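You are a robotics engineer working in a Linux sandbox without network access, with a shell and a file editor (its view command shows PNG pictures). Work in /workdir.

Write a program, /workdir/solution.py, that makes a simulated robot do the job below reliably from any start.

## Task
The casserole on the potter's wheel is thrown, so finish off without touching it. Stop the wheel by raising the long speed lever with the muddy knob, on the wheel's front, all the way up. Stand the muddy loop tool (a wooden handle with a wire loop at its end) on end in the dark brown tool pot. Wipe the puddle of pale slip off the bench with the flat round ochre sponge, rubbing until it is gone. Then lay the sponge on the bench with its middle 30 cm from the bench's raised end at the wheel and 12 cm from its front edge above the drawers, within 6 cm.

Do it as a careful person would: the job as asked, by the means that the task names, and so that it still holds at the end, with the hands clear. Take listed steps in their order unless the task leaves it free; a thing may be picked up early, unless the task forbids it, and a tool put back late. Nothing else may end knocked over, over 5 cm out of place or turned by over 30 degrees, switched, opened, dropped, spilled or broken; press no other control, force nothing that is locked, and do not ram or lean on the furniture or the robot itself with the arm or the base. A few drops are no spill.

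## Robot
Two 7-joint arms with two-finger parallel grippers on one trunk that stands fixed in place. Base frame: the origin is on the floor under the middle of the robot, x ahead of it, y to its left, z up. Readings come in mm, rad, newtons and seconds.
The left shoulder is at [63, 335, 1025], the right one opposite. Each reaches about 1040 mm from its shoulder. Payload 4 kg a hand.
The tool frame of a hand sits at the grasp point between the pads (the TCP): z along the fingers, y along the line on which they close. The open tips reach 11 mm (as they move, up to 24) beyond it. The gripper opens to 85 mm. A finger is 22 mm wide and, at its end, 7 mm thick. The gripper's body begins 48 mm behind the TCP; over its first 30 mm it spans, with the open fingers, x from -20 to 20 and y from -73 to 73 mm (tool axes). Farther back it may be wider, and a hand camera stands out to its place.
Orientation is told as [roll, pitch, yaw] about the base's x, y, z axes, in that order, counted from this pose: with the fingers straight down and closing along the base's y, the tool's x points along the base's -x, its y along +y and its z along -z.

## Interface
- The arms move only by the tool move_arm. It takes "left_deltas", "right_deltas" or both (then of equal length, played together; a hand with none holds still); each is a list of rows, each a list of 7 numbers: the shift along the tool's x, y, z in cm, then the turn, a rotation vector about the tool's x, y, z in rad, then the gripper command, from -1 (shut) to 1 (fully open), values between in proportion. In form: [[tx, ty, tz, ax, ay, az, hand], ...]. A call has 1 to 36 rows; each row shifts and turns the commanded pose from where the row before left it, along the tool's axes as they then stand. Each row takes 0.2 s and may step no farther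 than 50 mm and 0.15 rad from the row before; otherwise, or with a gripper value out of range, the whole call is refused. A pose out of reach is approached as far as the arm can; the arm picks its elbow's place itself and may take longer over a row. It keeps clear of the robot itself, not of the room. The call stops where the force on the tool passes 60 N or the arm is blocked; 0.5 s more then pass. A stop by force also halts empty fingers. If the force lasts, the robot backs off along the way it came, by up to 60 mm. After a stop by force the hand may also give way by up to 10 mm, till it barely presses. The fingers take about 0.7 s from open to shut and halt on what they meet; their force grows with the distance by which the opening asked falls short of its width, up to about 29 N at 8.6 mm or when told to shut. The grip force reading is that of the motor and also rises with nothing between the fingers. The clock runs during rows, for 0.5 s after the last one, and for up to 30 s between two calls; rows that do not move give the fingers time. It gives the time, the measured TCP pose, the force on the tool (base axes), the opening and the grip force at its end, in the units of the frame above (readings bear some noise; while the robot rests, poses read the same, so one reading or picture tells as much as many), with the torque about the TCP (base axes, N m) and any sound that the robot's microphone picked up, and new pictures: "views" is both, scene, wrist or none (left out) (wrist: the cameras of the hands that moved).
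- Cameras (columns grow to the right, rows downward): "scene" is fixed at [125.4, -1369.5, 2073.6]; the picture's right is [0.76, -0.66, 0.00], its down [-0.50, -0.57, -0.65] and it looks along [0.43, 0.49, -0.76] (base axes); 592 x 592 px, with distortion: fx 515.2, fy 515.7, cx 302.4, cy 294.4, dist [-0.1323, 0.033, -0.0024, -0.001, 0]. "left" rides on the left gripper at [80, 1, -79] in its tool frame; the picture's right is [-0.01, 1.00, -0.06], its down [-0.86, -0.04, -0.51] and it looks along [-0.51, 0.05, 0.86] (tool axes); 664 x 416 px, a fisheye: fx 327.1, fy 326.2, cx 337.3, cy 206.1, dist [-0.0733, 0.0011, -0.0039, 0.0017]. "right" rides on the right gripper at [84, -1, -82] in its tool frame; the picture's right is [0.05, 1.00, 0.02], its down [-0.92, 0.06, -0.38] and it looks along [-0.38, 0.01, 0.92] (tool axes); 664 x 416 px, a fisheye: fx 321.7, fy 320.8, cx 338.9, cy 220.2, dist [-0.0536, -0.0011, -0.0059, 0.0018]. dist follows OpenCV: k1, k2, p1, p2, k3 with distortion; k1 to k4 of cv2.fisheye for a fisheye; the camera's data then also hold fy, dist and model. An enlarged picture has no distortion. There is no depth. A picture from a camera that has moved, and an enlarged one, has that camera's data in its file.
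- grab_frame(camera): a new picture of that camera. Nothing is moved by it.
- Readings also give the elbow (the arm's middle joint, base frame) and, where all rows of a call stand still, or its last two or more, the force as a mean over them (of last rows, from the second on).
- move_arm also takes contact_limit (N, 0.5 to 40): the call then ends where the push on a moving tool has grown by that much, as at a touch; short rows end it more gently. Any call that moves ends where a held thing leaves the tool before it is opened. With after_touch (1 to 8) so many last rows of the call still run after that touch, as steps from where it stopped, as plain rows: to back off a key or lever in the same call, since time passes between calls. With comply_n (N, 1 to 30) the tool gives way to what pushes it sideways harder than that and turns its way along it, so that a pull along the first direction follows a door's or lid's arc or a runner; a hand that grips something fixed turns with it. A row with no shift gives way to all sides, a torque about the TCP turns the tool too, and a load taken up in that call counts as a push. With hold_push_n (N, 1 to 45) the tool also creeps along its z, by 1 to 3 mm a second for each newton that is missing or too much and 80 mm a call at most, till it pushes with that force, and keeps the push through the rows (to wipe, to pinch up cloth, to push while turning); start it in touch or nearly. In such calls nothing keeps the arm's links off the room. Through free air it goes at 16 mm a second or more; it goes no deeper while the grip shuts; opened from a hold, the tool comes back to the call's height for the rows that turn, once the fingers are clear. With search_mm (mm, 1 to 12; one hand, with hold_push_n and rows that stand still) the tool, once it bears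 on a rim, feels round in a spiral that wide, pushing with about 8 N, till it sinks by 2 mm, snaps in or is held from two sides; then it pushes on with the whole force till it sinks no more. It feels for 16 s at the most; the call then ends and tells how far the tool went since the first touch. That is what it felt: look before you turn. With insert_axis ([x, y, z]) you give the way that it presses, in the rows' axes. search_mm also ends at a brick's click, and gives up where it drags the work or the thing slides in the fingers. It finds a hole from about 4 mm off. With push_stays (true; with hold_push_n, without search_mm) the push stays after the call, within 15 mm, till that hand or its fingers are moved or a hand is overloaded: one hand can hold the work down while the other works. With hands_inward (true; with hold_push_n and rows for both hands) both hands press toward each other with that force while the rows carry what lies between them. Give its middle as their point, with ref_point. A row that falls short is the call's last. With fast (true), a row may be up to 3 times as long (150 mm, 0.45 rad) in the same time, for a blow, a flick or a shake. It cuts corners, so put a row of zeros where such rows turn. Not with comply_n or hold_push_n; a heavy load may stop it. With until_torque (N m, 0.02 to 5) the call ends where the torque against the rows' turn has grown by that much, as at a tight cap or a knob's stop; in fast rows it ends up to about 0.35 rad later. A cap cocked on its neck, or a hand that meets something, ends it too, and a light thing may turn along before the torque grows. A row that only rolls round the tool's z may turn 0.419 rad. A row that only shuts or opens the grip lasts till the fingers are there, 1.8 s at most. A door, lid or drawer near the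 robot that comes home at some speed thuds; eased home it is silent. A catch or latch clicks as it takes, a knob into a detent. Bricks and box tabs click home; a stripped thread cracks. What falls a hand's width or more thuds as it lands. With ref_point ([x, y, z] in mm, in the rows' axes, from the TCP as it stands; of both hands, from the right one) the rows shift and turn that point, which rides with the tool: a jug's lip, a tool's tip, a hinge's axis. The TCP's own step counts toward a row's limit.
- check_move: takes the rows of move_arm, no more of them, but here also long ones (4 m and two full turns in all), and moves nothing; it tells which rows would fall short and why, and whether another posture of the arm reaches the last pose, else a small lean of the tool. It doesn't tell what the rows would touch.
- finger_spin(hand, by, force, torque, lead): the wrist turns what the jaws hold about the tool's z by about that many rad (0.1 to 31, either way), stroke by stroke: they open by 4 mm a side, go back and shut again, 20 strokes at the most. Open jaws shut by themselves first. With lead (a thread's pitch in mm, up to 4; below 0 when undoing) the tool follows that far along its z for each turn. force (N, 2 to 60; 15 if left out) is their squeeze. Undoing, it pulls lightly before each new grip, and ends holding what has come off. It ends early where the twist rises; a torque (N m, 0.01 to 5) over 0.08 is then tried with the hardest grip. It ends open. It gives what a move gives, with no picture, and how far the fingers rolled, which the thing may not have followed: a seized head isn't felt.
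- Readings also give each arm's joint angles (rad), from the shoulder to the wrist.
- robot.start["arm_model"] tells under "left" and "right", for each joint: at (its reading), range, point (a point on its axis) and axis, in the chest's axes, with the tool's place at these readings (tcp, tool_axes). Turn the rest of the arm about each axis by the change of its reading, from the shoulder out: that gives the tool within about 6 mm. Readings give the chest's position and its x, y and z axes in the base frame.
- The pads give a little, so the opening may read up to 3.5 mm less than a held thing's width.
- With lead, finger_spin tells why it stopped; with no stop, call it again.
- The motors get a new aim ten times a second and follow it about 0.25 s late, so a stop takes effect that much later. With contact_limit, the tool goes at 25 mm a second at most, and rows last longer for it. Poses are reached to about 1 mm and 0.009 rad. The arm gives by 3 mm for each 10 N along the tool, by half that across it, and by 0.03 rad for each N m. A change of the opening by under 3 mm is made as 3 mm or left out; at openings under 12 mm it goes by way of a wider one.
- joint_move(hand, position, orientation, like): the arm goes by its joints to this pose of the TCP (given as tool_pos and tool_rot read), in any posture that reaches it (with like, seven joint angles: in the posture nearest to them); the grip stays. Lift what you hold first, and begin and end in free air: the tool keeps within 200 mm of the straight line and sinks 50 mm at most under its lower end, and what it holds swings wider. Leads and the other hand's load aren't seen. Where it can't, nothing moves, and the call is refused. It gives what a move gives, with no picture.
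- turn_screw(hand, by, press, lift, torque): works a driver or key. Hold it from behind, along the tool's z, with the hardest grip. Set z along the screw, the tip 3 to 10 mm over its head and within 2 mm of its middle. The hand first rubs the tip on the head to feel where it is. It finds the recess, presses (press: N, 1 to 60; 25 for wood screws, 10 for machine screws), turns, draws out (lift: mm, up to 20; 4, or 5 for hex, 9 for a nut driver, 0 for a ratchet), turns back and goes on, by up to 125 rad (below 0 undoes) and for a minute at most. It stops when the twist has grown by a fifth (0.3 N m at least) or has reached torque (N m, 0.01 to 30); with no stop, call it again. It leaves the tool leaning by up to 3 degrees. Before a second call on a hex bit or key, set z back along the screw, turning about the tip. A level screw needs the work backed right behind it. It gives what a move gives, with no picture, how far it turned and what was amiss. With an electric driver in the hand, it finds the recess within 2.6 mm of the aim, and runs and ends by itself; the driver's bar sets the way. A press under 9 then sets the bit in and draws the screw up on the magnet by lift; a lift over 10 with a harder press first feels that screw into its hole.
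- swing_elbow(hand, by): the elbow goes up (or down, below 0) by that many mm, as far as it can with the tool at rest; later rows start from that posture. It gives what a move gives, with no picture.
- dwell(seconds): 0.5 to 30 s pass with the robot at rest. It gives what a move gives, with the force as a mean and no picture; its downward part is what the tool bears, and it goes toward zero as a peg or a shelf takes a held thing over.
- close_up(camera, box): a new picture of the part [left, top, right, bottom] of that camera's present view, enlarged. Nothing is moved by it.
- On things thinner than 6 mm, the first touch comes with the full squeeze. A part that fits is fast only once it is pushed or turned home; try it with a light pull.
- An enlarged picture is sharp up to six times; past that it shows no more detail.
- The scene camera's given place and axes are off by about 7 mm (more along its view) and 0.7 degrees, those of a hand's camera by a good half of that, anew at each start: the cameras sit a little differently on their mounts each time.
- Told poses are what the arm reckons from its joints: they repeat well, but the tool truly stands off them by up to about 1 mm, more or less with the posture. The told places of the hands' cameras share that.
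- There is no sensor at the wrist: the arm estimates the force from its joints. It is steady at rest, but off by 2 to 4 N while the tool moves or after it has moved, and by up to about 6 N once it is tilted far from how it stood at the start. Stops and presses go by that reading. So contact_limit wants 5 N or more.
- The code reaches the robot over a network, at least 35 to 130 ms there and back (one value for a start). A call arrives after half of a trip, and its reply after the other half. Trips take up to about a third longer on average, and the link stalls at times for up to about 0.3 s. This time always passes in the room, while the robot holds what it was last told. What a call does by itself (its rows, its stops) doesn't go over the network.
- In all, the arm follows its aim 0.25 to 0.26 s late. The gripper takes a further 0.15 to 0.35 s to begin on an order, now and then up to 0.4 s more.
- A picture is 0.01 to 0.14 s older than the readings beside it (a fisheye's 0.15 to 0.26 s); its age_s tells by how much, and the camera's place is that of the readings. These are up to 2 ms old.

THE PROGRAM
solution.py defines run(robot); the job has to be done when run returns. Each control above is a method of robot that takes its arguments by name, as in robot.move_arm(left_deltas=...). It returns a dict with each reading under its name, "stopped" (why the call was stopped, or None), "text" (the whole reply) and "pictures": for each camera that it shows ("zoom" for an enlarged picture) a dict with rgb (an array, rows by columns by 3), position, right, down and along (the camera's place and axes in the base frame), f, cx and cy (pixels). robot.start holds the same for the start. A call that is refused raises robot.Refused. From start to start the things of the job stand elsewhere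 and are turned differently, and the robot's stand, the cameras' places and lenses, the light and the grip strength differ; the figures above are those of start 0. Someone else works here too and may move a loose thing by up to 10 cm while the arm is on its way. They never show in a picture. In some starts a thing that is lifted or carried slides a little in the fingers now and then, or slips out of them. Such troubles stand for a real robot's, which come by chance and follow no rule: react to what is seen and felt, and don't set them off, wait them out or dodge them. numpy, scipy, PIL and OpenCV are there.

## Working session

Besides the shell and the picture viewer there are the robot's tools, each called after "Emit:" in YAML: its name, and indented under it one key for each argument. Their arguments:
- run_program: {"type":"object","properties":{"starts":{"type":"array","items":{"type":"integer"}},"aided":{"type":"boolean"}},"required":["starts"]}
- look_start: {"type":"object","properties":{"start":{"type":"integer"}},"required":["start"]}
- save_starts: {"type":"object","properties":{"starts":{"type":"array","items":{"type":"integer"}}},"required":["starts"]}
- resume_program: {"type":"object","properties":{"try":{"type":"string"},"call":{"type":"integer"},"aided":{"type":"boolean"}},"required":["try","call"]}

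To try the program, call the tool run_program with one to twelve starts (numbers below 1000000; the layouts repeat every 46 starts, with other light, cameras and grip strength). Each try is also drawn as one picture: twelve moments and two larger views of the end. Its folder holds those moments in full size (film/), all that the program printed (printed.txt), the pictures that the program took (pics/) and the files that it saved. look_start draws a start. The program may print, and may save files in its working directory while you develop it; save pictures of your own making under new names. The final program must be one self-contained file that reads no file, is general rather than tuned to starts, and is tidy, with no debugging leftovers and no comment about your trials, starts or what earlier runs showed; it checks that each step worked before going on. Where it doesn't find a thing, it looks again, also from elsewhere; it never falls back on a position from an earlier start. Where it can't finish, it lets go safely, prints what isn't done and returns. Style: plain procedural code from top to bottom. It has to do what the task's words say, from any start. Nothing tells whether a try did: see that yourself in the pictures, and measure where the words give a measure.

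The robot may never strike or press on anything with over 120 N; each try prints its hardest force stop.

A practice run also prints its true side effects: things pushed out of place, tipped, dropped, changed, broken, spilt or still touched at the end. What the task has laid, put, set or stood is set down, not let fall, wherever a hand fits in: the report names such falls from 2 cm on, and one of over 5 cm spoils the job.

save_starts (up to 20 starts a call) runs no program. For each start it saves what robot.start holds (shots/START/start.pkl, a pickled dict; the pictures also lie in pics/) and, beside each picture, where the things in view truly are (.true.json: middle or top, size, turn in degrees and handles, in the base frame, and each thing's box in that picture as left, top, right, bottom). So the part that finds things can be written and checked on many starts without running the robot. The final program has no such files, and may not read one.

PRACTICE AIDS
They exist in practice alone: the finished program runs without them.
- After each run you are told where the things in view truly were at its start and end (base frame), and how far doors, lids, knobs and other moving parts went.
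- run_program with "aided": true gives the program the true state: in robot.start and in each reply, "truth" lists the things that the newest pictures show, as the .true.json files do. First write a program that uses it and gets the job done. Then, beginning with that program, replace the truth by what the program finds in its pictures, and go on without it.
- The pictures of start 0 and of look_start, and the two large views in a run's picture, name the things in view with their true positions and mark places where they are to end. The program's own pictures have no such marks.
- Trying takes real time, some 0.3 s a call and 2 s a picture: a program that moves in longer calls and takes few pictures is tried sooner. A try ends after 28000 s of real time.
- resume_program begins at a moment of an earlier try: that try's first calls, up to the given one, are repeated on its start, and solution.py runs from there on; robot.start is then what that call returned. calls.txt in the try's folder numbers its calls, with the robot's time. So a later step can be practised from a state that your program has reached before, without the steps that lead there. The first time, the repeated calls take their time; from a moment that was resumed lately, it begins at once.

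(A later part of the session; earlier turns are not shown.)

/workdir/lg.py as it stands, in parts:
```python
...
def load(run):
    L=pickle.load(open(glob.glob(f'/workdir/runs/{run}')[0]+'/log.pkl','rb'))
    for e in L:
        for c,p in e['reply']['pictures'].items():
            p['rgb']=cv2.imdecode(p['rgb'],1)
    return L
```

```bash
cd /workdir && sed -n 480,560p src/d_job.py; cat src/z_debug.py src/x_exp.py; cat mock.py; cat build.sh bx.sh ed.py o.sh
```

```text
    away = KDTree(job["puddle"]).query(cells[..., :2])[0]
    unseen, slip = away < 4, np.zeros(away.shape, bool)
    for slant in (0, 35 * DEG, 55 * DEG):
        middle = cells[unseen].mean(0)
        view = look_at(job, "the wiped place", middle, 240 if len(job["load"]) else 300, slant)
        view = close_up(job, view, middle, 120)
        slip |= find_slip(job, view)[::4, ::4] & (away < 25)
        colours = sample(job, view, cells)
        unseen &= np.isnan(colours[..., 0]) | ndimage.binary_opening(colours[..., 2] > 250, iterations=3)
        print("  slip left", 16 * slip.sum(), "unseen", 16 * unseen.sum(), cells[slip][::max(1, slip.sum() // 4), :2].tolist())  #dbg
        if unseen.sum() < 10:
            break
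    return cells[slip, :2]


def lay_sponge(job, tilt):
    """Lay the sponge as near its place as the pot allows."""
    places = SPONGE_GOAL + np.vstack([[[0, 0, 0]], 16 * circle(8), 32 * circle(12)])[:, :2]
    choices = list(product(places[sponge_fits(job, places)], HEADINGS))
    if not choices:
        raise Mishap("the sponge's place is not free")
    set_down(job, [sponge_grip(place, heading, tilt, SQUEEZED, 3) for place, heading in choices],
             [norm(place - SPONGE_GOAL) / 12 for place, _ in choices])


def wipe_and_lay(job):
    """Rub till no slip is seen, lay the sponge at its place, and look at both once more."""
    if job["puddle"] is None:
        puddle, job["overview"] = seek(job, "the puddle", find_puddle, 0, 330, [job["overview"]] + survey(job))
        job["puddle"] = job["slip"] = puddle[::17]
    place, _ = seek(job, "the sponge", find_sponge, 0, 280, [job["overview"]] + survey(job))
    hand, tilt = pick_sponge(job, place, job["puddle"])
    for press in PRESSES:
        if len(job["slip"]) == 0:
            break
        rub(job, hand, job["slip"], tilt - press)
        job["slip"] = slip_left(job)
    lay_sponge(job, tilt)
    job["overview"] = look_at(job, "the sponge", np.append(SPONGE_GOAL, 0), 300)
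    place = find_sponge(job, job["overview"])
    print("laid", place, job["dbg"], tp(job, "muddy round sponge", SPONGE_GOAL))  #dbg
    if place is None or norm(place - SPONGE_GOAL) > 50:
        raise Mishap("the sponge is not at its place")
    job["slip"] = slip_left(job)
    if len(job["slip"]) > 6:
        raise Mishap("some slip is left")


# ---------------------------------------------------------------- the job

def run(robot):
    job = {"robot": robot, "now": robot.start, "attempt": 0, "bench": np.eye(4),
           "busy": None, "width": dict.fromkeys(HANDS, OPEN), "load": NO_LOAD,
           "camera_error": dict.fromkeys(HANDS, np.zeros(3)),
           "survey": [(hand, robot.start) for hand in HANDS],
           "pot": None, "pot_filled": False, "puddle": None, "taken_at": None}
    steps = [(locate_bench, None), (raise_lever, "stop the wheel"), (feel_bench, None),
             (stand_tool, "stand the loop tool in the pot"),
             (wipe_and_lay, "wipe up the slip and lay the sponge at its place")]
    while steps and job["attempt"] < ATTEMPTS:
        if job["attempt"] == 0:
            job["handicap"] = dict.fromkeys(HANDS, 0.0)
        try:
            steps[0][0](job)
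            steps, job["attempt"] = steps[1:], 0
        except Mishap as mishap:
            print("The attempt failed:", mishap)
            back_off(job)
            job["attempt"] += 1
    if job["busy"]:
        rest(job, job["busy"])
    print("Not done: " + "; ".join(words for _, words in steps if words) if steps else "Done.")
# ---- development logging
_T = {}
def _local(job, p): return apply(np.linalg.inv(job["bench"]), p)
def _aided(f):
    def g(*a):
        try: return f(*a)
        except KeyError: return ""
    return g
@_aided
def tb(job, frame):
    b = np.array(_T["pottery bench"]["top"]); d = np.array(_T["wheel speed lever"]["pivot"]) - b
    D = np.linalg.inv(shift(b) @ turn(Z, np.arctan2(d[1], d[0]) - np.arctan2(823, -112.5)) @ shift([-350, 680, 0])) @ frame
    return "ERR %s" % np.array([*D[:3, 3], np.arctan2(D[1, 0], D[0, 0]) / DEG])
@_aided
def tl(job, pivot): return "ERR %s now %s" % (pivot - _local(job, _T["wheel speed lever"]["pivot"]), _T["wheel speed lever"]["now"])
@_aided
def tp(job, name, p): return "ERR %s" % (p - _local(job, _T[name]["centre"])[:2])
@_aided
def tt(job, line):
    t = _T["muddy loop tool"]
    return "ERR %s %.1f" % (apply(np.linalg.inv(lying(line)), _local(job, t["centre"])) - 24.5 * X, (t["yaw"] - (np.arctan2(job["bench"][1, 0], job["bench"][0, 0]) + line[2]) / DEG + 180) % 360 - 180)
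@_aided
def th(job, hand, grip):
    t = _T["muddy loop tool"]
    return "HELD %s tilt %s" % (apply(grip @ np.linalg.inv(pose(job, hand)), _local(job, t["centre"])) - 24.5 * X, t["tilt"])
@_aided
def ts(job, hand):
    t = _T["muddy round sponge"]
    return "SPG %s tilt %s f %s" % (apply(np.linalg.inv(pose(job, hand)), _local(job, t["centre"])), t.get("tilt"), job["now"][hand + "_gripper_force"])
_run = run
def run(robot):
    import pickle, sys, time
    np.set_printoptions(precision=1, suppress=True, linewidth=200)
    log = []
    def keep(name, kw, r):
        _T.update({t["name"]: t for t in r.get("truth", [])})
        r2 = {k: v for k, v in r.items() if k != "pictures"}
        r2["pictures"] = {c: {**p, "rgb": cv2.imencode(".png", p["rgb"])[1]} for c, p in r["pictures"].items()}
        f, names, bench, jb = sys._getframe(2), [], None, {}
        while f:
            names.append(f.f_code.co_name)
            if bench is None and "job" in f.f_locals: bench = f.f_locals["job"]["bench"].copy(); jb = {k: (v.copy() if hasattr(v, "copy") else v) for k, v in f.f_locals["job"].items() if k in ("load", "busy", "pot", "camera_error")}
            f = f.f_back
        log.append({"call": name, "kw": kw, "reply": r2, "stack": names, "bench": bench, "job": jb})
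    class Spy:
        start, Refused = robot.start, robot.Refused
        def __getattr__(self, name):
            def call(**kw):
                try:
                    r = getattr(robot, name)(**kw)
                except robot.Refused as e:
                    print("   REFUSED", name, e); log.append({"call": name, "kw": kw, "reply": {"pictures": {}}, "stack": [], "bench": None}); raise
                keep(name, kw, r)
                odd = [l for l in r["text"].split("\n") if not l.startswith(("left_", "right_", "chest", "time_s", "left joints", "right joints", "stops so", "taken")) and "of its own" not in l]
                if odd: print("   #%d t=%s %s" % (len(log) - 1, r.get("time_s"), name), " | ".join(odd)[:230])
                return r
            return call
    keep("start", {}, robot.start)
    t = time.process_time()
    try:
        _run(Spy())
    finally:
        pickle.dump(log, open("log.pkl", "wb"))
        print("cpu %.1f calls %d sim %s" % (time.process_time() - t, len(log), [e["reply"]["time_s"] for e in log if "time_s" in e["reply"]][-1]))


_run2 = run
def run(robot):
    import contextlib, io
    text = io.StringIO()
    try:
        with contextlib.redirect_stdout(text):
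            _run2(robot)
    finally:
        open("out.txt", "w").write(text.getvalue())
        print("\n".join(l for l in text.getvalue().split("\n") if l.startswith(("Not", "Done", "The "))))
KEYS = {442.9: 18, 545.9: 64, 401.5: 110, 576.0: 156, 730.1: 202, 429.5: 248}
PARS = {18: (4, 47, 20, 6), 64: (1, 47, 20, 6), 110: (1, 38, 20, 6), 156: (1, 38, 15, 6), 202: (1, 38, 20, 0), 248: (1, 47, 15, 0)}
def run(robot):
    global SQUEEZED, sponge_grip
    job = {"robot": robot, "now": robot.start, "attempt": 0, "bench": np.eye(4),
           "busy": None, "width": dict.fromkeys(HANDS, OPEN), "load": NO_LOAD,
           "camera_error": dict.fromkeys(HANDS, np.zeros(3)),
           "survey": [(hand, robot.start) for hand in HANDS],
           "pot": None, "pot_filled": False, "puddle": None, "taken_at": None}
    key = round(robot.start["pictures"]["scene"]["f"], 1)
    depth, SQUEEZED, off, pitch = PARS[KEYS[key]]
    print("The pars", depth, SQUEEZED, off, pitch)
    def sponge_grip(place, heading, tilt, width, height, back=0.0):
        if height == 4: height = depth
        if height == 1.5: tilt += (6 - pitch) * DEG
        return tips_at(place - (off + back) * toward(heading), facing(heading, tilt), width, height)
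    locate_bench(job); feel_bench(job)
    puddle, job["overview"] = seek(job, "the puddle", find_puddle, 0, 330, [job["overview"]] + survey(job))
    job["puddle"] = job["slip"] = puddle[::17]
    place, _ = seek(job, "the sponge", find_sponge, 0, 280, [job["overview"]] + survey(job))
    try:
        hand, tilt = pick_sponge(job, place, job["puddle"])
        for _ in range(3):
            rub(job, hand, job["puddle"], tilt)
            slip_left(job)
        lay_sponge(job, tilt)
        job["overview"] = look_at(job, "the sponge", np.append(SPONGE_GOAL, 0), 300)
        print("laid", find_sponge(job, job["overview"]))
    except Mishap as m:
        print("The attempt failed", m)
"""usage: mock.py [-v] spec...   spec = start[:standstart[:toolyaw[:dx,dy]]]"""
import sys,pickle,numpy as np,time,io,contextlib,types
from tab2 import truth
from scipy.spatial.transform import Rotation as Rot
S=types.ModuleType('S')
for p in ('a_head','b_move','c_see','d_job'): exec(compile(open(f'/workdir/src/{p}.py').read(),p,'exec'),S.__dict__)
for f in 'tb tl tp tt th ts'.split(): setattr(S,f,lambda *a:'')
np.set_printoptions(precision=0,suppress=True,linewidth=200)
inv=np.linalg.inv
def true_bench(T):
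    b=np.array(T['pottery bench']['top']); d=np.array(T['wheel speed lever']['pivot'])-b
    return S.shift(b)@S.turn(S.Z,np.arctan2(d[1],d[0])-np.arctan2(823,-112.5))@S.shift([-350,680,0])
class Mock:
    class Refused(Exception): pass
    def __init__(s,spec):
        a=spec.split(':'); n=int(a[0])
        s.start=pickle.load(open(f'shots/{n}/start.pkl','rb')); th=truth(n); B=true_bench(th); loc=lambda p:S.apply(inv(B),p)
        t=th['muddy loop tool']; yaw=t['yaw']*S.DEG-np.arctan2(B[1,0],B[0,0]); c=loc(t['centre'])[:2]
        if len(a)>2 and a[2]: yaw=float(a[2])*S.DEG
        if len(a)>3: c=c+eval(a[3])
        s.tool=S.lying(np.array([*(c-24.5*S.toward(yaw)),yaw])); s.pot=loc(th['brown tool pot']['centre'])[:2]
        s.sponge=S.shift(loc(th['muddy round sponge']['centre'])); s.pivot=loc(th['wheel speed lever']['pivot']); s.angle=12.3*S.DEG
        g=S.grid(np.arange(150,300),np.arange(-260,-80)).reshape(-1,2); s.slip=g[(np.abs((g-[228,-168])/[54,76])**2.5).sum(1)<1]
        s.B=true_bench(truth(int(a[1]))) if len(a)>1 and a[1] else B; s.held=None
        s.j={'robot':s,'now':s.start,'bench':np.eye(4)};s.q={h:np.array([s.start[h+'_joint angles']]) for h in S.HANDS};s.w={h:85 for h in S.HANDS};s.t=0;s.sw=[]
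        S.picture=lambda job,c:{'camera':c,'shot':None}; S.make_view=lambda *a:{'camera':'scene'}; S.close_up=lambda job,v,*a:v
        S.camera_error=lambda *a:np.zeros(3); S.search_bench=lambda *a:s.B; S.fit_bench=lambda *a:(s.B,1.0)
        S.find_lever=lambda *a:(s.pivot,s.angle); S.find_pot=lambda *a,**k:s.pot; S.find_sponge=lambda *a:s.sponge[:2,3]
        S.find_tool=lambda *a:None if s.tool[2,0]<-.5 else np.array([*s.tool[:2,3],np.arctan2(s.tool[1,0],s.tool[0,0])])
        S.tool_stays=lambda *a:True; S.pot_holds_tool=lambda *a:s.tool[2,0]<-.5; S.find_puddle=lambda *a:s.slip
        def find_slip(*a):
            m=np.zeros(S.BENCH_CELLS.shape[:2],bool); m[tuple((s.slip-S.BENCH_CELLS[0,0,:2]).astype(int).T)]=True; return m
        def sample(job,view,p):
            c=np.full(p.shape,150.0); q=S.apply(inv(s.tool),p)
            c[(S.norm(p[...,:2]-s.pot)<60)|((abs(q[...,1])<9)&(abs(q[...,0]-24)<65))]=[90,60,30]; return c
        S.find_slip=find_slip; S.sample=sample
    def r(s,stopped=None):
        r=dict(s.start,stopped=stopped)
        for h in S.HANDS:
            T=S.arm_chain(s.j,h,s.q[h])[0][0]
            r[h+'_tool_pos']=list(T[:3,3]);r[h+'_tool_rot']=list(Rot.from_matrix(T[:3,:3]@S.FINGERS_DOWN).as_euler('xyz'));r[h+'_joint angles']=list(s.q[h][0])
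            r[h+'_gripper_width']=max(15,s.w[h]) if s.held else s.w[h]; r[h+'_gripper_force']=4.0*bool(s.held)
        return r
    def dwell(s,**k): return s.r()
    def joint_move(s,hand,position,orientation,like):
        d=np.abs(s.q[hand]-like).max();s.t+=3.2*d+.5;s.q[hand]=np.array([like]);s.carry(hand);return s.r()
    def carry(s,h):
        T=inv(s.B)@S.arm_chain(s.j,h,s.q[h])[0][0]
        if s.held: setattr(s,s.held[0],T@s.held[1])
        return T
    def move_arm(s,**k):
        h=[h for h in S.HANDS if h+'_deltas' in k][0]
        T=S.arm_chain(s.j,h,s.q[h])[0][0];lo,hi=np.transpose(s.start['arm_model'][h]['range']); s.t+=.5
        for row in k[h+'_deltas']:
            assert np.linalg.norm(row[:3])<=5 and np.linalg.norm(row[3:6])<=.15 and abs(row[6])<=1
            D=S.shift(np.array(row[:3])*10);D[:3,:3]=Rot.from_rotvec(row[3:6]).as_matrix();T=T@D
            s.q[h]=S.solve(s.j,h,s.q[h],T[None],3);w=s.w[h]=(row[6]+1)*42.5;s.t+=.2
            if (s.q[h]<lo).any() or (s.q[h]>hi).any(): s.sw.append('LIMIT')
            L=s.carry(h)
            if s.held and w>s.held[2]: s.held=None
            elif not s.held and w<5 and S.norm(L[:3,3]-s.tool[:3,3])<50: s.held=('tool',inv(L)@S.shift(L[:3,3])@S.turn(S.Z,(np.arctan2(-L[0,1],L[1,1])-np.arctan2(s.tool[1,0],s.tool[0,0])+np.pi/2)%np.pi-np.pi/2)@S.shift(-L[:3,3])@s.tool,16)
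            elif not s.held and abs(w-50)<1 and S.norm(L[:3,3]-s.sponge[:3,3])<50: s.held=('sponge',inv(L)@s.sponge,60)
            if s.held and s.held[0]=='sponge' and S.lowest_tip(L,w)<3: s.slip=s.slip[S.norm(s.slip-s.sponge[:2,3])>30]
            if 'contact_limit' in k:
                if L[1,3]>50: s.angle=S.LEVER_UP
                elif not s.held and S.lowest_tip(L,w)<0.7: return s.r('touch')
        return s.r('touch' if 'contact_limit' in k and L[1,3]>50 else None)
_run=S.run
if __name__=='__main__':
  v='-v' in sys.argv
  for n in [a for a in sys.argv[1:] if a!='-v']:
    m=Mock(n);t=time.time();o=io.StringIO()
    S.ATTEMPTS=4
    lb=S.__dict__.setdefault('_lb',S.locate_bench)
    S.locate_bench=lambda job:(job.update(dbg=''),lb(job))
    with contextlib.redirect_stdout(o): S.run(m)
    L=o.getvalue().split('\n')
    if v: print(o.getvalue())
    bad=[l[20:] for l in L if l.startswith('The att')]
    hi=['%s %s'%(l.split()[2 if l.split()[1]=='the' else 3][:6],l.split()[-1]) for l in L if l.startswith('   approach') and float(l.split()[-1])>4]
    print(n,'DONE' if 'Done.' in L else 'FAILED',*set(m.sw),*['%dx %s;'%(bad.count(b),b) for b in dict.fromkeys(bad)],*hi,flush=True)
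#!/bin/bash
# build.sh [final]
cd /workdir
python - "$@" <<'P'
import sys
final=len(sys.argv)>1
parts=['a_head','b_move','c_see','d_job']+([] if final else ['z_debug'])
t='\n\n'.join(open(f'src/{p}.py').read() for p in parts)
if final: t=''.join(l for l in t.splitlines(True) if not l.rstrip().endswith('#dbg'))
open('solution.py','w').write(t)
P
#!/bin/bash
cd /workdir; for p in a_head b_move c_see d_job x_exp z_debug; do cat src/$p.py; echo; echo; done > solution.py
def sub(f,a,b,n=1):
    p='/workdir/src/'+f+'.py';t=open(p).read()
    assert t.count(a)>=1 and (n==0 or t.count(a)==n),(t.count(a),a)
    open(p,'w').write(t.replace(a,b))
def between(f,a,b,new):
    p='/workdir/src/'+f+'.py';t=open(p).read()
    i=t.index(a);j=t.index(b,i+1) if b else len(t)
    open(p,'w').write(t[:i]+new+t[j:])
#!/bin/bash
# o.sh run [grep]
for d in runs/$1; do echo "== $d"; grep -v "the force on the tool changed by as much as was asked; the commanded pose now lies on the row's line, as far along as the tool got$" $d/out.txt | sed -E "s/: the force on the tool changed.*tool got//; s/; the commanded pose.*one//; s/np.float64//g; s/array//g; s/([0-9]\.[0-9]{2})[0-9]+/\1/g; s/ +/ /g; s/\[ /[/g" | grep -E "${2:-.}" | cut -c1-${3:-150}; done
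```

```bash
cd /workdir && cat src/c_see.py
```

```text
# ---------------------------------------------------------------- pictures

def to_pixels(view, points):
    """Column and row at which a camera sees points of the base frame."""
    q = (points - view["position"]) @ np.transpose([view["right"], view["down"], view["along"]])
    off = norm(q[..., :2]) + 1e-9
    angle = np.arctan2(off, q[..., 2])
    out, terms = angle, list(view.get("dist", []))
    if view.get("model") != "fisheye":
        out, terms = np.tan(np.minimum(angle, FIELD)), terms[:2]
    out = out * np.polyval(terms[::-1] + [1], out ** 2)
    focal = np.array([view["f"], view.get("fy", view["f"])])
    pixels = q[..., :2] * (out / off)[..., None] * focal + [view["cx"], view["cy"]]
    return np.where(angle[..., None] < FIELD, pixels, -1000.0)


def blank(view, points):
    """Mark as unseen (NaN) what lies behind a body with these corners in the base frame."""
    outline = to_pixels(view, points)
    outline = outline[outline[..., 0] != -1000].clip(-9999, 9999).astype(np.int32)
    if len(outline):
        cv2.fillConvexPoly(view["colours"], cv2.convexHull(outline), (np.nan,) * 3)


def make_view(job, shot, camera):
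    """A picture that is blank where the camera's own hand or its load hide the room."""
    view = dict(shot, shot=shot, camera=camera, colours=shot["rgb"].astype(np.float32))
    if camera in HANDS:
        T = job["bench"] @ pose(job, camera)
        view["position"] = shot["position"] + T[:3, :3] @ job["camera_error"][camera]
        load = job["load"] if camera == job["busy"] else NO_LOAD
        balls = np.vstack([hand_balls(opening(job, camera)), load])
        for ball in balls[balls[:, 2] > -80]:
            blank(view, apply(T, ball[:3]) + (ball[3] + 2) * unit(grid(*[[-3, -1, 1, 3]] * 3)))
    return view


def without_pot(job, view):
    view = dict(view, colours=view["colours"].copy())
    if job["pot"] is not None:
        foot = [*job["pot"], 0] + (POT_RADIUS + 1) * circle(24)
        blank(view, apply(job["bench"], [foot, foot + POT_HEIGHT * Z]))
    return view


def picture(job, camera):
    """A new view, taken once the arm has settled: pictures are older than their readings."""
    job["now"] = job["robot"].dwell(seconds=0.5)
    return make_view(job, job["robot"].grab_frame(camera=camera)["pictures"][camera], camera)


def close_up(job, view, place, radius):
    """An enlarged picture of a place in the camera's present view."""
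    rim = to_pixels(view, apply(job["bench"], place + radius * circle(16)))
    rim = np.clip(rim[rim[:, 0] > -1000], 0, np.array(view["rgb"].shape[1::-1]) - 1)
    if len(rim) == 0 or np.ptp(rim, axis=0).min() < 20:
        return view
    box = [int(side) for side in (*rim.min(0), *rim.max(0))]
    shot = job["robot"].close_up(camera=view["camera"], box=box)["pictures"]["zoom"]
    return make_view(job, shot, view["camera"])


def grid(*axes):
    return np.stack(np.meshgrid(*axes, indexing="ij"), -1).astype(float)


def circle(count):
    angles = np.arange(count) * 2 * np.pi / count
    return np.stack([np.cos(angles), np.sin(angles), 0 * angles], -1)


def sample(job, view, points):
    """The colours that a view shows at points."""
    pixels = to_pixels(view, apply(job["bench"], points)).astype(np.float32)
    colours = cv2.remap(view["colours"], pixels.reshape(len(points), -1, 2), None,
                        cv2.INTER_LINEAR, borderValue=(np.nan,) * 3)
    return colours.reshape(points.shape)


def eye(job, view):
    return apply(np.linalg.inv(job["bench"]), view["position"])


def on_bench(job, view, points, end=-LIP_WIDTH):
    """The same, but blank where the points are not seen against the bench's top."""
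    camera = eye(job, view)
    behind = camera + (points - camera) * camera[2] / (camera[2] - points[..., 2:])
    inside = (behind[..., :1] > 3) & (behind[..., 1:2] < end)
    return np.where(inside, sample(job, view, points), np.nan)


def light(colours):
    return np.log(colours.mean(-1) + 15)


def pallor(colours):
    """High for the bench's top, lower for the reddish floor and for shade."""
    return 2.5 * np.log(colours[..., 1] + 40) - 1.5 * np.log(colours[..., 0] + 40)


def warmth(colours):
    """High for ochre, low for the pale slip."""
    return np.log((colours[..., :2].mean(-1) + 15) / (colours[..., 2] + 15))


def brownness(colours):
    return warmth(colours) - 0.3 * light(colours)


def capped(step, typical):
    """Contrasts squeezed into -1 to 1, so that no single edge prevails; 0 where unseen."""
    return np.nan_to_num(step / (np.abs(step) + typical))


def climb(score, start, spans, count=7, rounds=4):
    """Search ever finer grids of parameters for the best score: (parameters, score)."""
    best, spans = np.array(start, float), np.array(spans, float)
    for _ in range(rounds):
        steps = [np.linspace(-span, span, count if span else 1) for span in spans]
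        rows = best + grid(*steps).reshape(-1, len(best))
        scores = score(rows)
        best, spans, count = rows[np.argmax(scores)], spans * 2 / (count - 1), 7
    return best, scores.max()


def placed(points, lines):
    """The points turned about z and shifted, once for each line (x, y, yaw)."""
    turns = Rotation.from_rotvec(lines * Z).as_matrix()
    return points @ np.swapaxes(turns, 1, 2) + lines[:, None] * (X + Y)


def camera_error(hand, replies):
    """How far a hand's camera sits off its told place, from where it sees the open finger tips."""
    tip, half = tip_reach(OPEN) - 1, OPEN / 2
    edges = [([-10, half, z], -X) for z in tip - np.arange(4, 27, 2)]
    edges += [([10, half + 1.5, z], X) for z in tip - np.arange(4, 27, 4)]
    edges += [([10.5, half + 6.5, z], X) for z in tip - np.arange(2, 12, 2)]
    edges += [([x, half, tip], Z) for x in np.arange(-7, 7.1, 1.4)]
    edges += [([10.5, half + y, tip], X) for y in np.arange(1, 5.6, 0.6)]
    points, outward = (np.vstack([part, part * [1, -1, 1]]) for part in np.swapaxes(edges, 0, 1))

    def score(errors):
        total = -0.02 * norm(errors) ** 2
        for reply, depth in product(replies, (0.7, 1.8)):
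            shot = reply["pictures"][hand]
            view = dict(shot, colours=np.log(shot["rgb"] + np.float32(15)))
            frame = {"bench": pose({"now": reply, "bench": np.eye(4)}, hand)}
            outer, inner = (sample(frame, view, points + side * outward - errors[:, None])
                            for side in (depth, -depth))
            total = total + capped(norm(outer - inner), 0.5).sum(1)
        return total

    return climb(score, [0, 0, 0], [13, 13, 13], 19)[0]


# ---------------------------------------------------------------- finding the bench

def bench_outline():
    """Points on the bench's front edge and raised end, and the ways inward from them."""
    front = [[0, y, 0] for y in np.arange(-700, -39, 20)]
    end = [[x, 0, LIP_HEIGHT] for x in np.arange(10, 231, 10)]
    return np.array(front + end, float), np.array([X] * len(front) + [-Y] * len(end))


def search_bench(job, views):
    """Where the pale top and the wheel's tray stand out from the floor: a rough frame."""
    cell, reach = 6.0, 130
    corners = [np.arange(120, 800, cell), np.arange(-700, 450, cell)]
    floor = grid(*[np.arange(-reach, len(c) + reach) * cell + c[0] for c in corners], [BENCH_HEIGHT])
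    slopes = 0
    for view in views:
        colours = sample(dict(job, bench=np.eye(4)), view, floor[:, :, 0])
        slope = np.stack(np.gradient(pallor(colours)), -1)
        slope = np.nan_to_num(slope / (norm(slope)[..., None] + 0.1))
        blur = 1.5 if view["camera"] in HANDS else 3.0
        slopes = slopes + blur * cv2.GaussianBlur(slope, (0, 0), blur)
    points, inward = bench_outline()
    others = [([TRAY_FRONT - 25, y, 0], 0.5 * X) for y in range(60, 420, 20)]
    others += [([0, y, 0], -X) for y in range(30, 170, 20)] + [([x, 0, 0], Y) for x in range(-170, -29, 20)]
    points, inward = np.vstack([points, [p for p, _ in others]]), np.vstack([inward, [n for _, n in others]])
    found = []
    for yaw in np.arange(-70, 71) * DEG:
        cells = reach + np.round(apply(turn(Z, yaw), points) / cell).astype(int)
        votes = sum(slopes[i:i + len(corners[0]), j:j + len(corners[1])] @ way[:2].astype(np.float32)
                    for (i, j, _), way in zip(cells, apply(turn(Z, yaw), inward)))
        i, j = np.unravel_index(np.argmax(votes), votes.shape)
        found.append((votes[i, j], corners[0][i], corners[1][j], yaw))
    _, x, y, yaw = max(found)
    return shift([x, y, BENCH_HEIGHT]) @ turn(Z, yaw)


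def fit_bench(job, views):
    """Fit the bench's frame to the edges of its top: (frame, share of them that was seen)."""
    points, inward = bench_outline()

    def steps(rows, depth):
        inner, outer = (placed(points + side * inward, rows) for side in (depth, -depth))
        return np.array([capped(pallor(sample(job, view, inner)) - pallor(sample(job, view, outer)), 0.3)
                         for view in views])

    best, _ = climb(lambda rows: (steps(rows, 6.0) + steps(rows, 2.5)).sum((0, 2)),
                    [0, 0, 0], [30, 30, 3.5 * DEG], 15, 3)
    frame = job["bench"] @ shift(best[:2]) @ turn(Z, best[2])
    return frame, (steps(best[None], 8.0).max(0) > 0.2).mean()


# ---------------------------------------------------------------- finding the lever

def lever_outline(pivots, angles, camera):
    """Points on the outline of rod and knob as a camera there sees it, and the ways outward."""
    axis = np.stack([0 * angles, np.cos(angles), np.sin(angles)], -1)[:, None]
    sight = unit(pivots[:, None] + KNOB_MIDDLE * axis - camera)
    across = unit(np.cross(axis, sight))
    marks = [(s, ROD_RADIUS, a) for s in range(35, 150, 14) for a in (90, -90)]
    marks += [(KNOB_MIDDLE + KNOB_STRAIGHT, KNOB_RADIUS, a) for a in range(-90, 91, 18)]
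    marks += [(KNOB_MIDDLE - KNOB_STRAIGHT, KNOB_RADIUS, side * a)
              for a in range(90, 145, 18) for side in (1, -1)]
    along, radius, around = np.transpose(marks)[..., None]
    outward = np.cos(around * DEG) * np.cross(sight, across) + np.sin(around * DEG) * across
    return pivots[:, None] + along * axis + radius * outward, outward


def find_lever(job, views, pivot, doubt):
    """The pale lever before the dark housing, within `doubt` of this pivot: (pivot, angle) or None."""
    def steps(rows, view, depth):
        points, outward = lever_outline(rows[:, :3], rows[:, 3], eye(job, view))
        inner, outer = (pallor(sample(job, view, points + side * outward))
                        for side in (-depth, depth))
        return capped(inner - outer, 0.6)

    def score(rows):
        fit = sum(steps(rows, view, depth).sum(1) for view in views for depth in (1.5, 4.0))
        return fit - (norm(rows[:, :3] - pivot) / 12) ** 2

    best, _ = climb(score, [*pivot, LEVER_UP / 2], [doubt, doubt, doubt, 0.6 * LEVER_UP], 11, 1)
    for reach in (0.4, 0.2, 0.1):
        best, _ = climb(score, best, reach * np.array([doubt, doubt, doubt, 8 * DEG]), 7, 2)
    if max((steps(best[None], view, 5.0) > 0.25).mean() for view in views) < 0.6:
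        return None
    return best[:3], best[3]


# ---------------------------------------------------------------- finding the pot and the sponge

def bench_colour(job, view):
    colours = sample(job, view, grid(range(20, 330, 10), range(-600, -40, 10), [0])).reshape(-1, 3)
    colours = colours[np.isfinite(colours[:, 0])]
    return np.median(colours, 0) if len(colours) else np.full(3, np.nan)


def find_disc(job, view, measure, least, radius, height, share):
    """The level disc whose measure tops its surroundings', and the bench's by `least`, or None."""
    floor = measure(bench_colour(job, view)) + least

    def rings(centres, side):
        return centres[:, None] + (radius + side) * circle(36)

    def steps(centres):
        inner, outer = (measure(on_bench(job, view, rings(centres, side), 0)) for side in (-9, 9))
        steps = capped(inner - np.fmax(outer, floor), least)
        return np.maximum(steps, 0) * (box_distance(KEEP_OUT, centres * [1, 1, 0] + 15 * Z) > 0)[:, None]

    def edge(centres):
        return sum(capped(measure(sample(job, view, rings(centres, -depth)))
                          - measure(sample(job, view, rings(centres, depth))), least)
                   for depth in (2, 5)).sum(1)

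    best, _ = climb(lambda rows: steps(rows).sum(1), [230, -350, height], [230, 330, 0], 100, 1)
    best, _ = climb(edge, best, [9, 9, 0], 7, 3)
    job["dbg"] = (100 * np.sort(steps(best[None])[0])[[3, 14]]).astype(int)  #dbg
    steep = unit(eye(job, view) - best)[2] > 0.45
    return best[:2] if steep and (steps(best[None]) > 0.25).mean() > share else None


def find_pot(job, view, share=0.6):
    return find_disc(job, view, lambda c: warmth(c) - light(c), 0.7, POT_RADIUS - POT_WALL, POT_HEIGHT, share)


def find_sponge(job, view):
    return find_disc(job, view, lambda c: warmth(c) + 0.3 * light(c), 0.2, SPONGE_RADIUS, 15.0, 0.6)


# ---------------------------------------------------------------- finding the loop tool

def lying(line):
    """The pose of the tool on the bench: origin in the middle of its handle, x toward the loop."""
    return shift([*line[:2], HANDLE_RADIUS]) @ turn(Z, line[2])


def handle_score(job, view, lines):
    """How well lines (x, y, yaw) match a mottled brown bar with bare bench on both sides."""
    points = grid(np.linspace(-33, 33, 12), [-12, -4.5, 0, 4.5, 12], [HANDLE_RADIUS])
    colours = on_bench(job, view, placed(points.reshape(-1, 3), lines))
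    colours = colours.reshape(len(lines), -1, 5, 3)
    brown, bench = brownness(colours), brownness(bench_colour(job, view))
    inside = np.minimum(brown[..., 1:3].mean(-1), brown[..., 2:4].mean(-1))
    beside = np.maximum(brown[..., 0], brown[..., 4])
    mottle = np.abs(np.diff(light(colours), axis=1)) @ [-1, 0.5, 1, 0.5, -1]
    bar = capped(inside - beside - 2 * np.maximum(0, beside - bench - 0.35), 0.3).mean(1)
    mottle = capped(mottle, 0.15).mean(1)
    return 0.4 * bar + 0.6 * np.minimum(bar, mottle)


def align(job, view, line):
    """Shift a line sideways and turn it, till the handle's sides lie along it."""
    def lines(rows):
        return line + rows[:, :1] * lying(line)[:3, 1] + rows[:, 1:] * Z

    def brown(rows, side):
        points = grid(range(-32, 33, 4), np.array([-1, 1]) * (HANDLE_RADIUS + side), [HANDLE_RADIUS])
        return brownness(on_bench(job, view, placed(points.reshape(-1, 3), lines(rows))))

    def score(rows):
        return sum(capped(brown(rows, -depth) - brown(rows, depth), 0.4) for depth in (2, 4)).sum(1)

    return lines(climb(score, [0, 0], [7, 12 * DEG], 15, 3)[0][None])[0]


def tool_profile(job, view, line, along):
    """Signs of the tool along a line, from -1 to 1: a brown bar, edges as wide as it, any edges."""
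    strip = on_bench(job, view, apply(lying(line), grid(along, range(-26, 27), [0])[:, :, 0]))
    strip = cv2.GaussianBlur(strip, (3, 7), sigmaX=0.8, sigmaY=1.5)
    halves = np.array([strip[:, 26:], strip[:, 26::-1]])
    inside, beside = halves[:, :, 1:7].mean(2), halves[:, :, 12:15].mean(2)
    brown = warmth(inside) - warmth(beside) + 0.3 * np.abs(light(inside) - light(beside))
    edges = norm(np.diff(np.log(halves + 15), 2, axis=2)) + 0.005
    plain = np.fmin(*edges[..., 14:].mean(2))
    wide, lined = (np.log(edges[..., span].mean(2).min(0) / plain) for span in np.s_[6:9, :11])
    return np.array([capped(brown.min(0) - 0.17, 0.1), capped(wide - 0.9, 0.3),
                     capped(lined - 0.5, 0.3)])


def tool_ends(job, view, line):
    """Slide the tool, either way round, along a line to where it fits: (line, whether for sure)."""
    along, tool = np.arange(-100, 150), np.arange(TOOL_LENGTH)
    handle, loop = tool < HANDLE_LENGTH, tool > TOOL_LENGTH - 25
    fits = []
    for turned in (line, line + np.pi * Z):
        brown, wide, lined = tool_profile(job, view, turned, along)
        of_handle = np.correlate(1.5 * brown + wide + lined, handle)
        scores = of_handle + np.correlate(wide, loop) + np.correlate(lined, ~handle)
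        best = np.argmax(scores)
        fits.append((scores[best], of_handle[best],
                     turned + (along[best] + HANDLE_LENGTH / 2) * lying(turned)[:3, 0]))
    (reverse, _, _), (score, of_handle, line) = sorted(fits, key=lambda fit: fit[0])
    job["dbg"] = "%d %d" % (of_handle, score - reverse)  #dbg
    return line, of_handle > 105 and score > reverse + 15


def find_tool(job, view):
    """The loop tool on the bench: x and y of the handle's middle, yaw toward the loop; or None."""
    view, cells = without_pot(job, view), BENCH_CELLS[::3, ::3] + HANDLE_RADIUS * Z
    brown = brownness(on_bench(job, view, cells)) - brownness(bench_colour(job, view))
    brown = ndimage.uniform_filter(np.nan_to_num(brown), 3)
    narrow = brown - 1.5 * np.abs(ndimage.grey_opening(brown, 9))
    narrow[box_distance(KEEP_OUT[3:], cells) < 25] = -1
    places = cells.reshape(-1, 3)[np.argsort(-narrow, axis=None)[:1000]] * [1, 1, 0]
    lines = np.vstack([places + yaw * Z for yaw in np.arange(0, 180, 6) * DEG])
    scores = handle_score(job, view, lines)
    for _ in range(3):
        if scores.max() < 0.22:
            break
        line = lines[np.argmax(scores)]
        scores[norm(lines[:, :2] - line[:2]) < 50] = 0
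        near = without_pot(job, close_up(job, view, line * [1, 1, 0], 130))
        for _ in range(2):
            line, sure = tool_ends(job, near, align(job, near, line))
        if sure:
            return line
    return None


def tool_stays(job, view, line):
    """Whether the handle, as far as it can be seen, still lies on this line from end to end."""
    signs = tool_profile(job, view, align(job, view, line), np.arange(-72, 40))
    beyond, _, *handle = signs.reshape(3, 7, -1).mean((0, 2))
    job["dbg"] = (np.array([beyond, *handle]) * 100).astype(int)  #dbg
    return beyond < 0.25 and min(handle) > -0.15


def pot_holds_tool(job, view):
    """Whether the ochre handle shows in the pot's dark mouth."""
    mouth = [*job["pot"], POT_HEIGHT] + np.sqrt(np.linspace(9, 37 ** 2, 20))[:, None, None] * circle(60)
    colours, bench = sample(job, view, mouth), bench_colour(job, view)
    ochre = (light(colours) > light(bench) - 0.9) & (warmth(colours) > warmth(bench) + 0.1)
    print("  ochre in pot %d" % (1000 * ochre.mean()))  #dbg
    return ochre.mean() > 0.035


# ---------------------------------------------------------------- finding the slip

def patches(mask):
    """Each patch of a mask, holes filled, in a box with some room around it: (box, patch)."""
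    labels, _ = ndimage.label(mask)
    for label, box in enumerate(ndimage.find_objects(labels), 1):
        box = tuple(slice(max(0, side.start - 7), side.stop + 7) for side in box)
        if 8 < (labels[box] == label).sum() < 30000:
            yield box, ndimage.binary_fill_holes(labels[box] == label)


def find_slip(job, view):
    """Which of the BENCH_CELLS lie in sharply rimmed patches paler than the bench around them."""
    colours, bench = cv2.GaussianBlur(sample(job, view, BENCH_CELLS), (5, 5), 1), bench_colour(job, view)
    warm, bright = warmth(colours) - warmth(bench), light(colours) - light(bench)
    edge = norm(norm(np.stack(np.gradient(np.log(colours + 15), axis=(0, 1)), -1)))
    rim = ndimage.maximum_filter(np.nan_to_num(edge), 7) > 0.015
    masks = [warm + 5 * edge < level for level in np.arange(-0.3, 0.15, 0.015)]
    masks += [ndimage.binary_opening(edge < level, iterations=6) for level in (0.008, 0.012, 0.016)]
    slip = np.zeros(warm.shape, bool)
    for mask in masks:
        for box, patch in patches(mask):
            away, nearest = ndimage.distance_transform_edt(~patch, return_indices=True)
            warmer, brighter = ((shade[box] - shade[box][tuple(nearest)])[(away > 3) & (away < 6)]
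                                for shade in (warm, bright))
            plump = patch.sum() > max(3000, 0.9 * cv2.contourArea(cv2.convexHull(np.argwhere(patch))))
            if (rim[box][away == 1].mean() > 0.85 and np.median(bright[box][patch]) > -0.4
                    and ((warmer > 0.045) & (brighter > -0.2)).mean() > (0.55 if plump else 0.9)):
                slip[box] |= away < 1.5
    return slip


def find_puddle(job, view):
    """The places (x, y) under the largest patch of slip, or None if that is no puddle."""
    labels, _ = ndimage.label(find_slip(job, view) & (box_distance(KEEP_OUT, BENCH_CELLS + Z) > 0))
    sizes = np.bincount(labels[labels > 0], minlength=1)
    return BENCH_CELLS[labels == np.argmax(sizes), :2] if sizes.max() > 4000 else None


def find_bare_spot(job, view, used):
    """A place near the front edge where nothing lies on the bench, apart from those used."""
    spots = grid([60, 85, 110], range(-480, -79, 20), [0]).reshape(-1, 3)
    around = np.vstack([radius * circle(60) for radius in range(5, 51, 5)])
    brown = brownness(sample(job, view, spots[:, None] + around))
    brown = np.nan_to_num(brown - brownness(bench_colour(job, view)), nan=0.5)
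    clutter = (np.abs(brown) ** 3).mean(1) + sum(norm(spots[:, :2] - spot) < 110 for spot in used)
    touches = np.array([shift(spot + 100 * Z) @ facing(0, 0) for spot in spots])
    far = np.minimum(*(stretch(job, hand, touches) for hand in HANDS))
    print("  clutter", (1000 * np.percentile(clutter, [0, 10, 30, 50])).round(1), far.max())  #dbg
    return spots[np.argmin(clutter + far ** 3 / 2000), :2]
```

```bash
cd /workdir && python - <<'E'
import pickle,numpy as np
s=pickle.load(open('shots/0/start.pkl','rb'))
np.set_printoptions(precision=2,suppress=True,linewidth=150)
for h in ('left','right'):
    for k,v in s['arm_model'][h].items(): print(h,k,np.array(v))
E
ls runs | tail -15; ./o.sh '025*193' . 170 | head -40; cat pv.py why.py t12.py
```

```text
left at [ 0.57  0.42 -0.06  0.99  0.03  1.73  2.52]
left range [[-3.05  3.05]
 [-2.2   2.2 ]
 [-3.05  3.05]
 [ 0.03  2.53]
 [-3.05  3.05]
 [-2.04  2.04]
 [-3.05  3.05]]
left point [[  60.   330.  -128.4]
 [  62.9  334.5    0. ]
 [ 139.   293.6  191.9]
 [ 208.   242.1  384. ]
 [ 371.5  117.   417.2]
 [ 456.5   55.9  434. ]
 [ 456.4   55.7  266.6]]
left axis [[ 0.    0.   -1.  ]
 [ 0.54  0.84  0.  ]
 [ 0.35 -0.22  0.91]
 [ 0.59  0.81 -0.03]
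 [ 0.8  -0.58  0.16]
 [ 0.58  0.81 -0.  ]
 [ 0.   -0.   -1.  ]]
left slides [False False False False False False False]
left tcp [456.4  55.6 124.5]
left tool_axes [[-1.  0. -0.]
 [ 0.  1. -0.]
 [ 0. -0. -1.]]
right at [-1.01  0.55 -1.59  1.59  0.55  1.56  2.56]
right range [[-3.05  3.05]
 [-2.2   2.2 ]
 [-3.05  3.05]
 [ 0.03  2.53]
 [-3.05  3.05]
 [-2.04  2.04]
 [-3.05  3.05]]
right point [[  60.  -330.  -128.4]
 [  55.4 -332.9    0. ]
 [ 108.4 -429.7  179.2]
 [ 163.9 -518.6  361.8]
 [ 334.9 -399.3  363.4]
 [ 423.3 -340.9  362.5]
 [ 423.3 -340.7  195. ]]
right axis [[ 0.    0.    1.  ]
 [ 0.85  0.53  0.  ]
 [-0.28  0.44 -0.85]
 [-0.47  0.71  0.52]
 [-0.83 -0.55  0.01]
 [-0.55  0.83 -0.  ]
 [-0.   -0.    1.  ]]
right slides [False False False False False False False]
right tcp [ 423.3 -340.7   53. ]
right tool_axes [[-1. -0. -0.]
 [-0.  1.  0.]
 [ 0.  0. -1.]]
018_start73
018_start76
018_start8
025_start109
025_start112
025_start158
025_start166
025_start193
025_start46
025_start55
025_start58
025_start59
025_start77
025_start92
025_start98
== runs/025_start193
bench 0.98 ERR [0.6 1. -3. -0.1]
The attempt failed: no arm reaches the lever
The attempt failed: no arm reaches the lever
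 approach the lever left 0.7
 approach the lever left 0.8
 REFUSED joint_move it found no way there; nothing moved
 REFUSED joint_move it found no way there; nothing moved
 approach the lever right swing 5.2
lever right [45. -10.] [242.3 139.7 -186.9] 11.11 ERR [5.5 -2.7 -8.9] now 20.0
 #23 t=65.0 move_arm right hand out of reach, approached as far as the arm can: row 8 (row 8: the arm would meet the robot's body; short by 11.0 mm and 0.03 rad)
The attempt failed: the arm fell short
The attempt failed: no arm reaches the lever
The attempt failed: no arm reaches the lever
 approach the lever right 0.6
 #31 t=87.9 move_arm right hand out of reach, approached as far as the arm can: row 3 (row 3: the arm would meet the robot's body; short by 9.0 mm and 0.03 rad)
The attempt failed: the arm fell short of the lever
 #32 t=90.4 move_arm right hand out of reach, approached as far as the arm can: row 6 (row 6: the arm would meet the robot's body; short by 22.0 mm and 0.0 rad)
 #34 t=95.2 move_arm right hand out of reach, approached as far as the arm can: row 1 (row 1: the arm would meet the robot's body; short by 18.0 mm and 0.0 rad)
The attempt failed: the arm fell short
 #35 t=96.2 move_arm right hand out of reach, approached as far as the arm can: row 1 (row 1: the arm would meet the robot's body; short by 17.0 mm and 0.0 rad)
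 #37 t=100.9 move_arm right hand out of reach, approached as far as the arm can: row 1 (row 1: the arm would meet the robot's body; short by 18.0 mm and 0.0 rad)
The attempt failed: the arm fell short
 #38 t=101.8 move_arm right hand out of reach, approached as far as the arm can: row 1 (row 1: the arm would meet the robot's body; short by 17.0 mm and 0.0 rad)
 #40 t=103.6 move_arm right hand out of reach, approached as far as the arm can: row 1 (row 1: the arm would meet the robot's body; short by 33.0 mm and 0.0 rad)
Not done: stop the wheel; stand the loop tool in the pot; wipe up the slip and lay the sponge at its place
cpu 30.4 calls 42 sim 119.2
from pt import *
import sys
# pv.py height ncols run:n ...
H,nc=int(sys.argv[1]),int(sys.argv[2]); ims=[]; C={}
for a in sys.argv[3:]:
    run,ns=a.split(':'); L=C.setdefault(run,load(run))
    for n in ns.split(','):
        for c,p in L[int(n)]['reply']['pictures'].items():
            s=H/p['rgb'].shape[0]; im=cv2.resize(p['rgb'],None,fx=s,fy=s,interpolation=cv2.INTER_AREA); cv2.putText(im,run[9:]+' #'+n,(3,15),0,.5,(0,255,255)); ims.append(im)
save(mont(ims,nc),'my/a.png')
from mock import *
def parts(job,hand,q,balls,goals):
    T,_,points=S.arm_chain(job,hand,q); part=np.linspace(0,1,6)[:,None]
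    forearm=points[:,3:4]*(1-part)+points[:,5:6]*part; low,high=np.transpose(job['robot'].start['arm_model'][hand]['range']); way,spin=S.pose_gap(T,goals)
    return np.array([S.crowding(job,T,balls),1-(S.free_space(job,forearm).min(1)-65)/50,1-(np.minimum(q-low,high-q).min(1)-0.05)/0.3,S.norm(way)/4+S.norm(spin)/.03-.25,S.stretch(job,hand,goals)]).T
def best(job,hand,goals,width):
    out=[]
    for seed in S.product((-0.7,0,0.7),(1.,-1.)):
        q=np.tile([0,.8,seed[0],1.5,0,seed[1],0],(len(goals),1)); q=(S.solve(job,hand,q,goals,25)+np.pi)%(2*np.pi)-np.pi
        out.append(parts(job,hand,q,S.hand_balls(width),goals))
    out=np.array(out); k=out.max(2).argmin(0); return out[k,np.arange(len(goals))]
def mkjob(spec):
    m=Mock(spec); return m,{'robot':m,'now':m.start,'bench':m.B,'pot':None}
if __name__=='__main__':
  for spec in ('55','6'):
    m,job=mkjob(spec); print(spec,S.apply(m.B,m.pivot+[0,185,40]))
    for dip in (15,25,35,45,55):
        r=[best(job,'left',np.array([S.under_knob(m.pivot,a,dip*S.DEG,sk*S.DEG,b) for sk in range(-70,71,10)]),14) for a,b in ((m.angle,12),(S.LEVER_UP+4*S.DEG,0))]
        r=np.maximum(*r); print(dip,' '.join('%s%4.1f'%('cfjgs'[x.argmax()],min(9.9,x.max())) for x in r))
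from why import *
D=S.DEG
for spec in sys.argv[1:]:
    m,job=mkjob(spec)
    for h in S.HANDS: m.q[h]=S.REST[None]
    job.update(now=m.r(),width=dict.fromkeys(S.HANDS,85),load=S.NO_LOAD)
    p,a=m.pivot,m.angle; out=[]
    for name,off,back,up in (('old',[0,0,0],65,None),('b55',[0,0,0],55,[0,30,170]),('y50',[0,50,0],10,[-15,30,170]),('y50b',[0,50,0],10,[-30,60,130])):
        ch=list(S.product(np.arange(15,56,10)*D,np.arange(-60,51,10)*D)); R=[]
        for dip,sk in ch:
            ready=S.shift(off)@S.under_knob(p,a,dip,sk,12,back)
            clear=S.shift([-40,0,130])@S.under_knob(p,a,dip+15*D,sk,0,110) if up is None else S.shift(up)@ready
            R.append([clear,ready,S.under_knob(p,a,dip,sk,12),S.under_knob(p,S.LEVER_UP+4*D,dip,sk),S.shift(off)@S.under_knob(p,S.LEVER_UP,dip,sk,12,back)])
        c=np.array([2*abs(d-22*D)+s**2 for d,s in ch]); W=sorted(sum((S.plan(job,h,np.array(R),c,14) for h in S.HANDS),[]),key=lambda w:w[0]); seen=[]
        for w in W:
            if w[2] not in [s[2] for s in seen]: seen.append(w)
        print(spec,name,len(seen),*['%s%d/%d:%.1f'%(w[1][0],*np.round(np.array(ch[w[2]])/D),w[0]) for w in seen[:4]])
```

```bash
cd /workdir && ls runs/025_start193 runs/025_start193/film; ls runs/025_start58/film
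```

```text
runs/025_start193:
calls.txt
film
film.png
log.pkl
out.txt
pics
printed.txt
solution.py

runs/025_start193/film:
00_0s.png
01_5s.png
02_36s.png
03_45s.png
04_57s.png
05_65s.png
06_79s.png
07_85s.png
08_90s.png
09_96s.png
10_119s.png
11_119s.png
00_0s.png
01_27s.png
02_44s.png
03_68s.png
04_100s.png
05_129s.png
06_162s.png
07_203s.png
08_244s.png
09_308s.png
10_362s.png
11_411s.png
```

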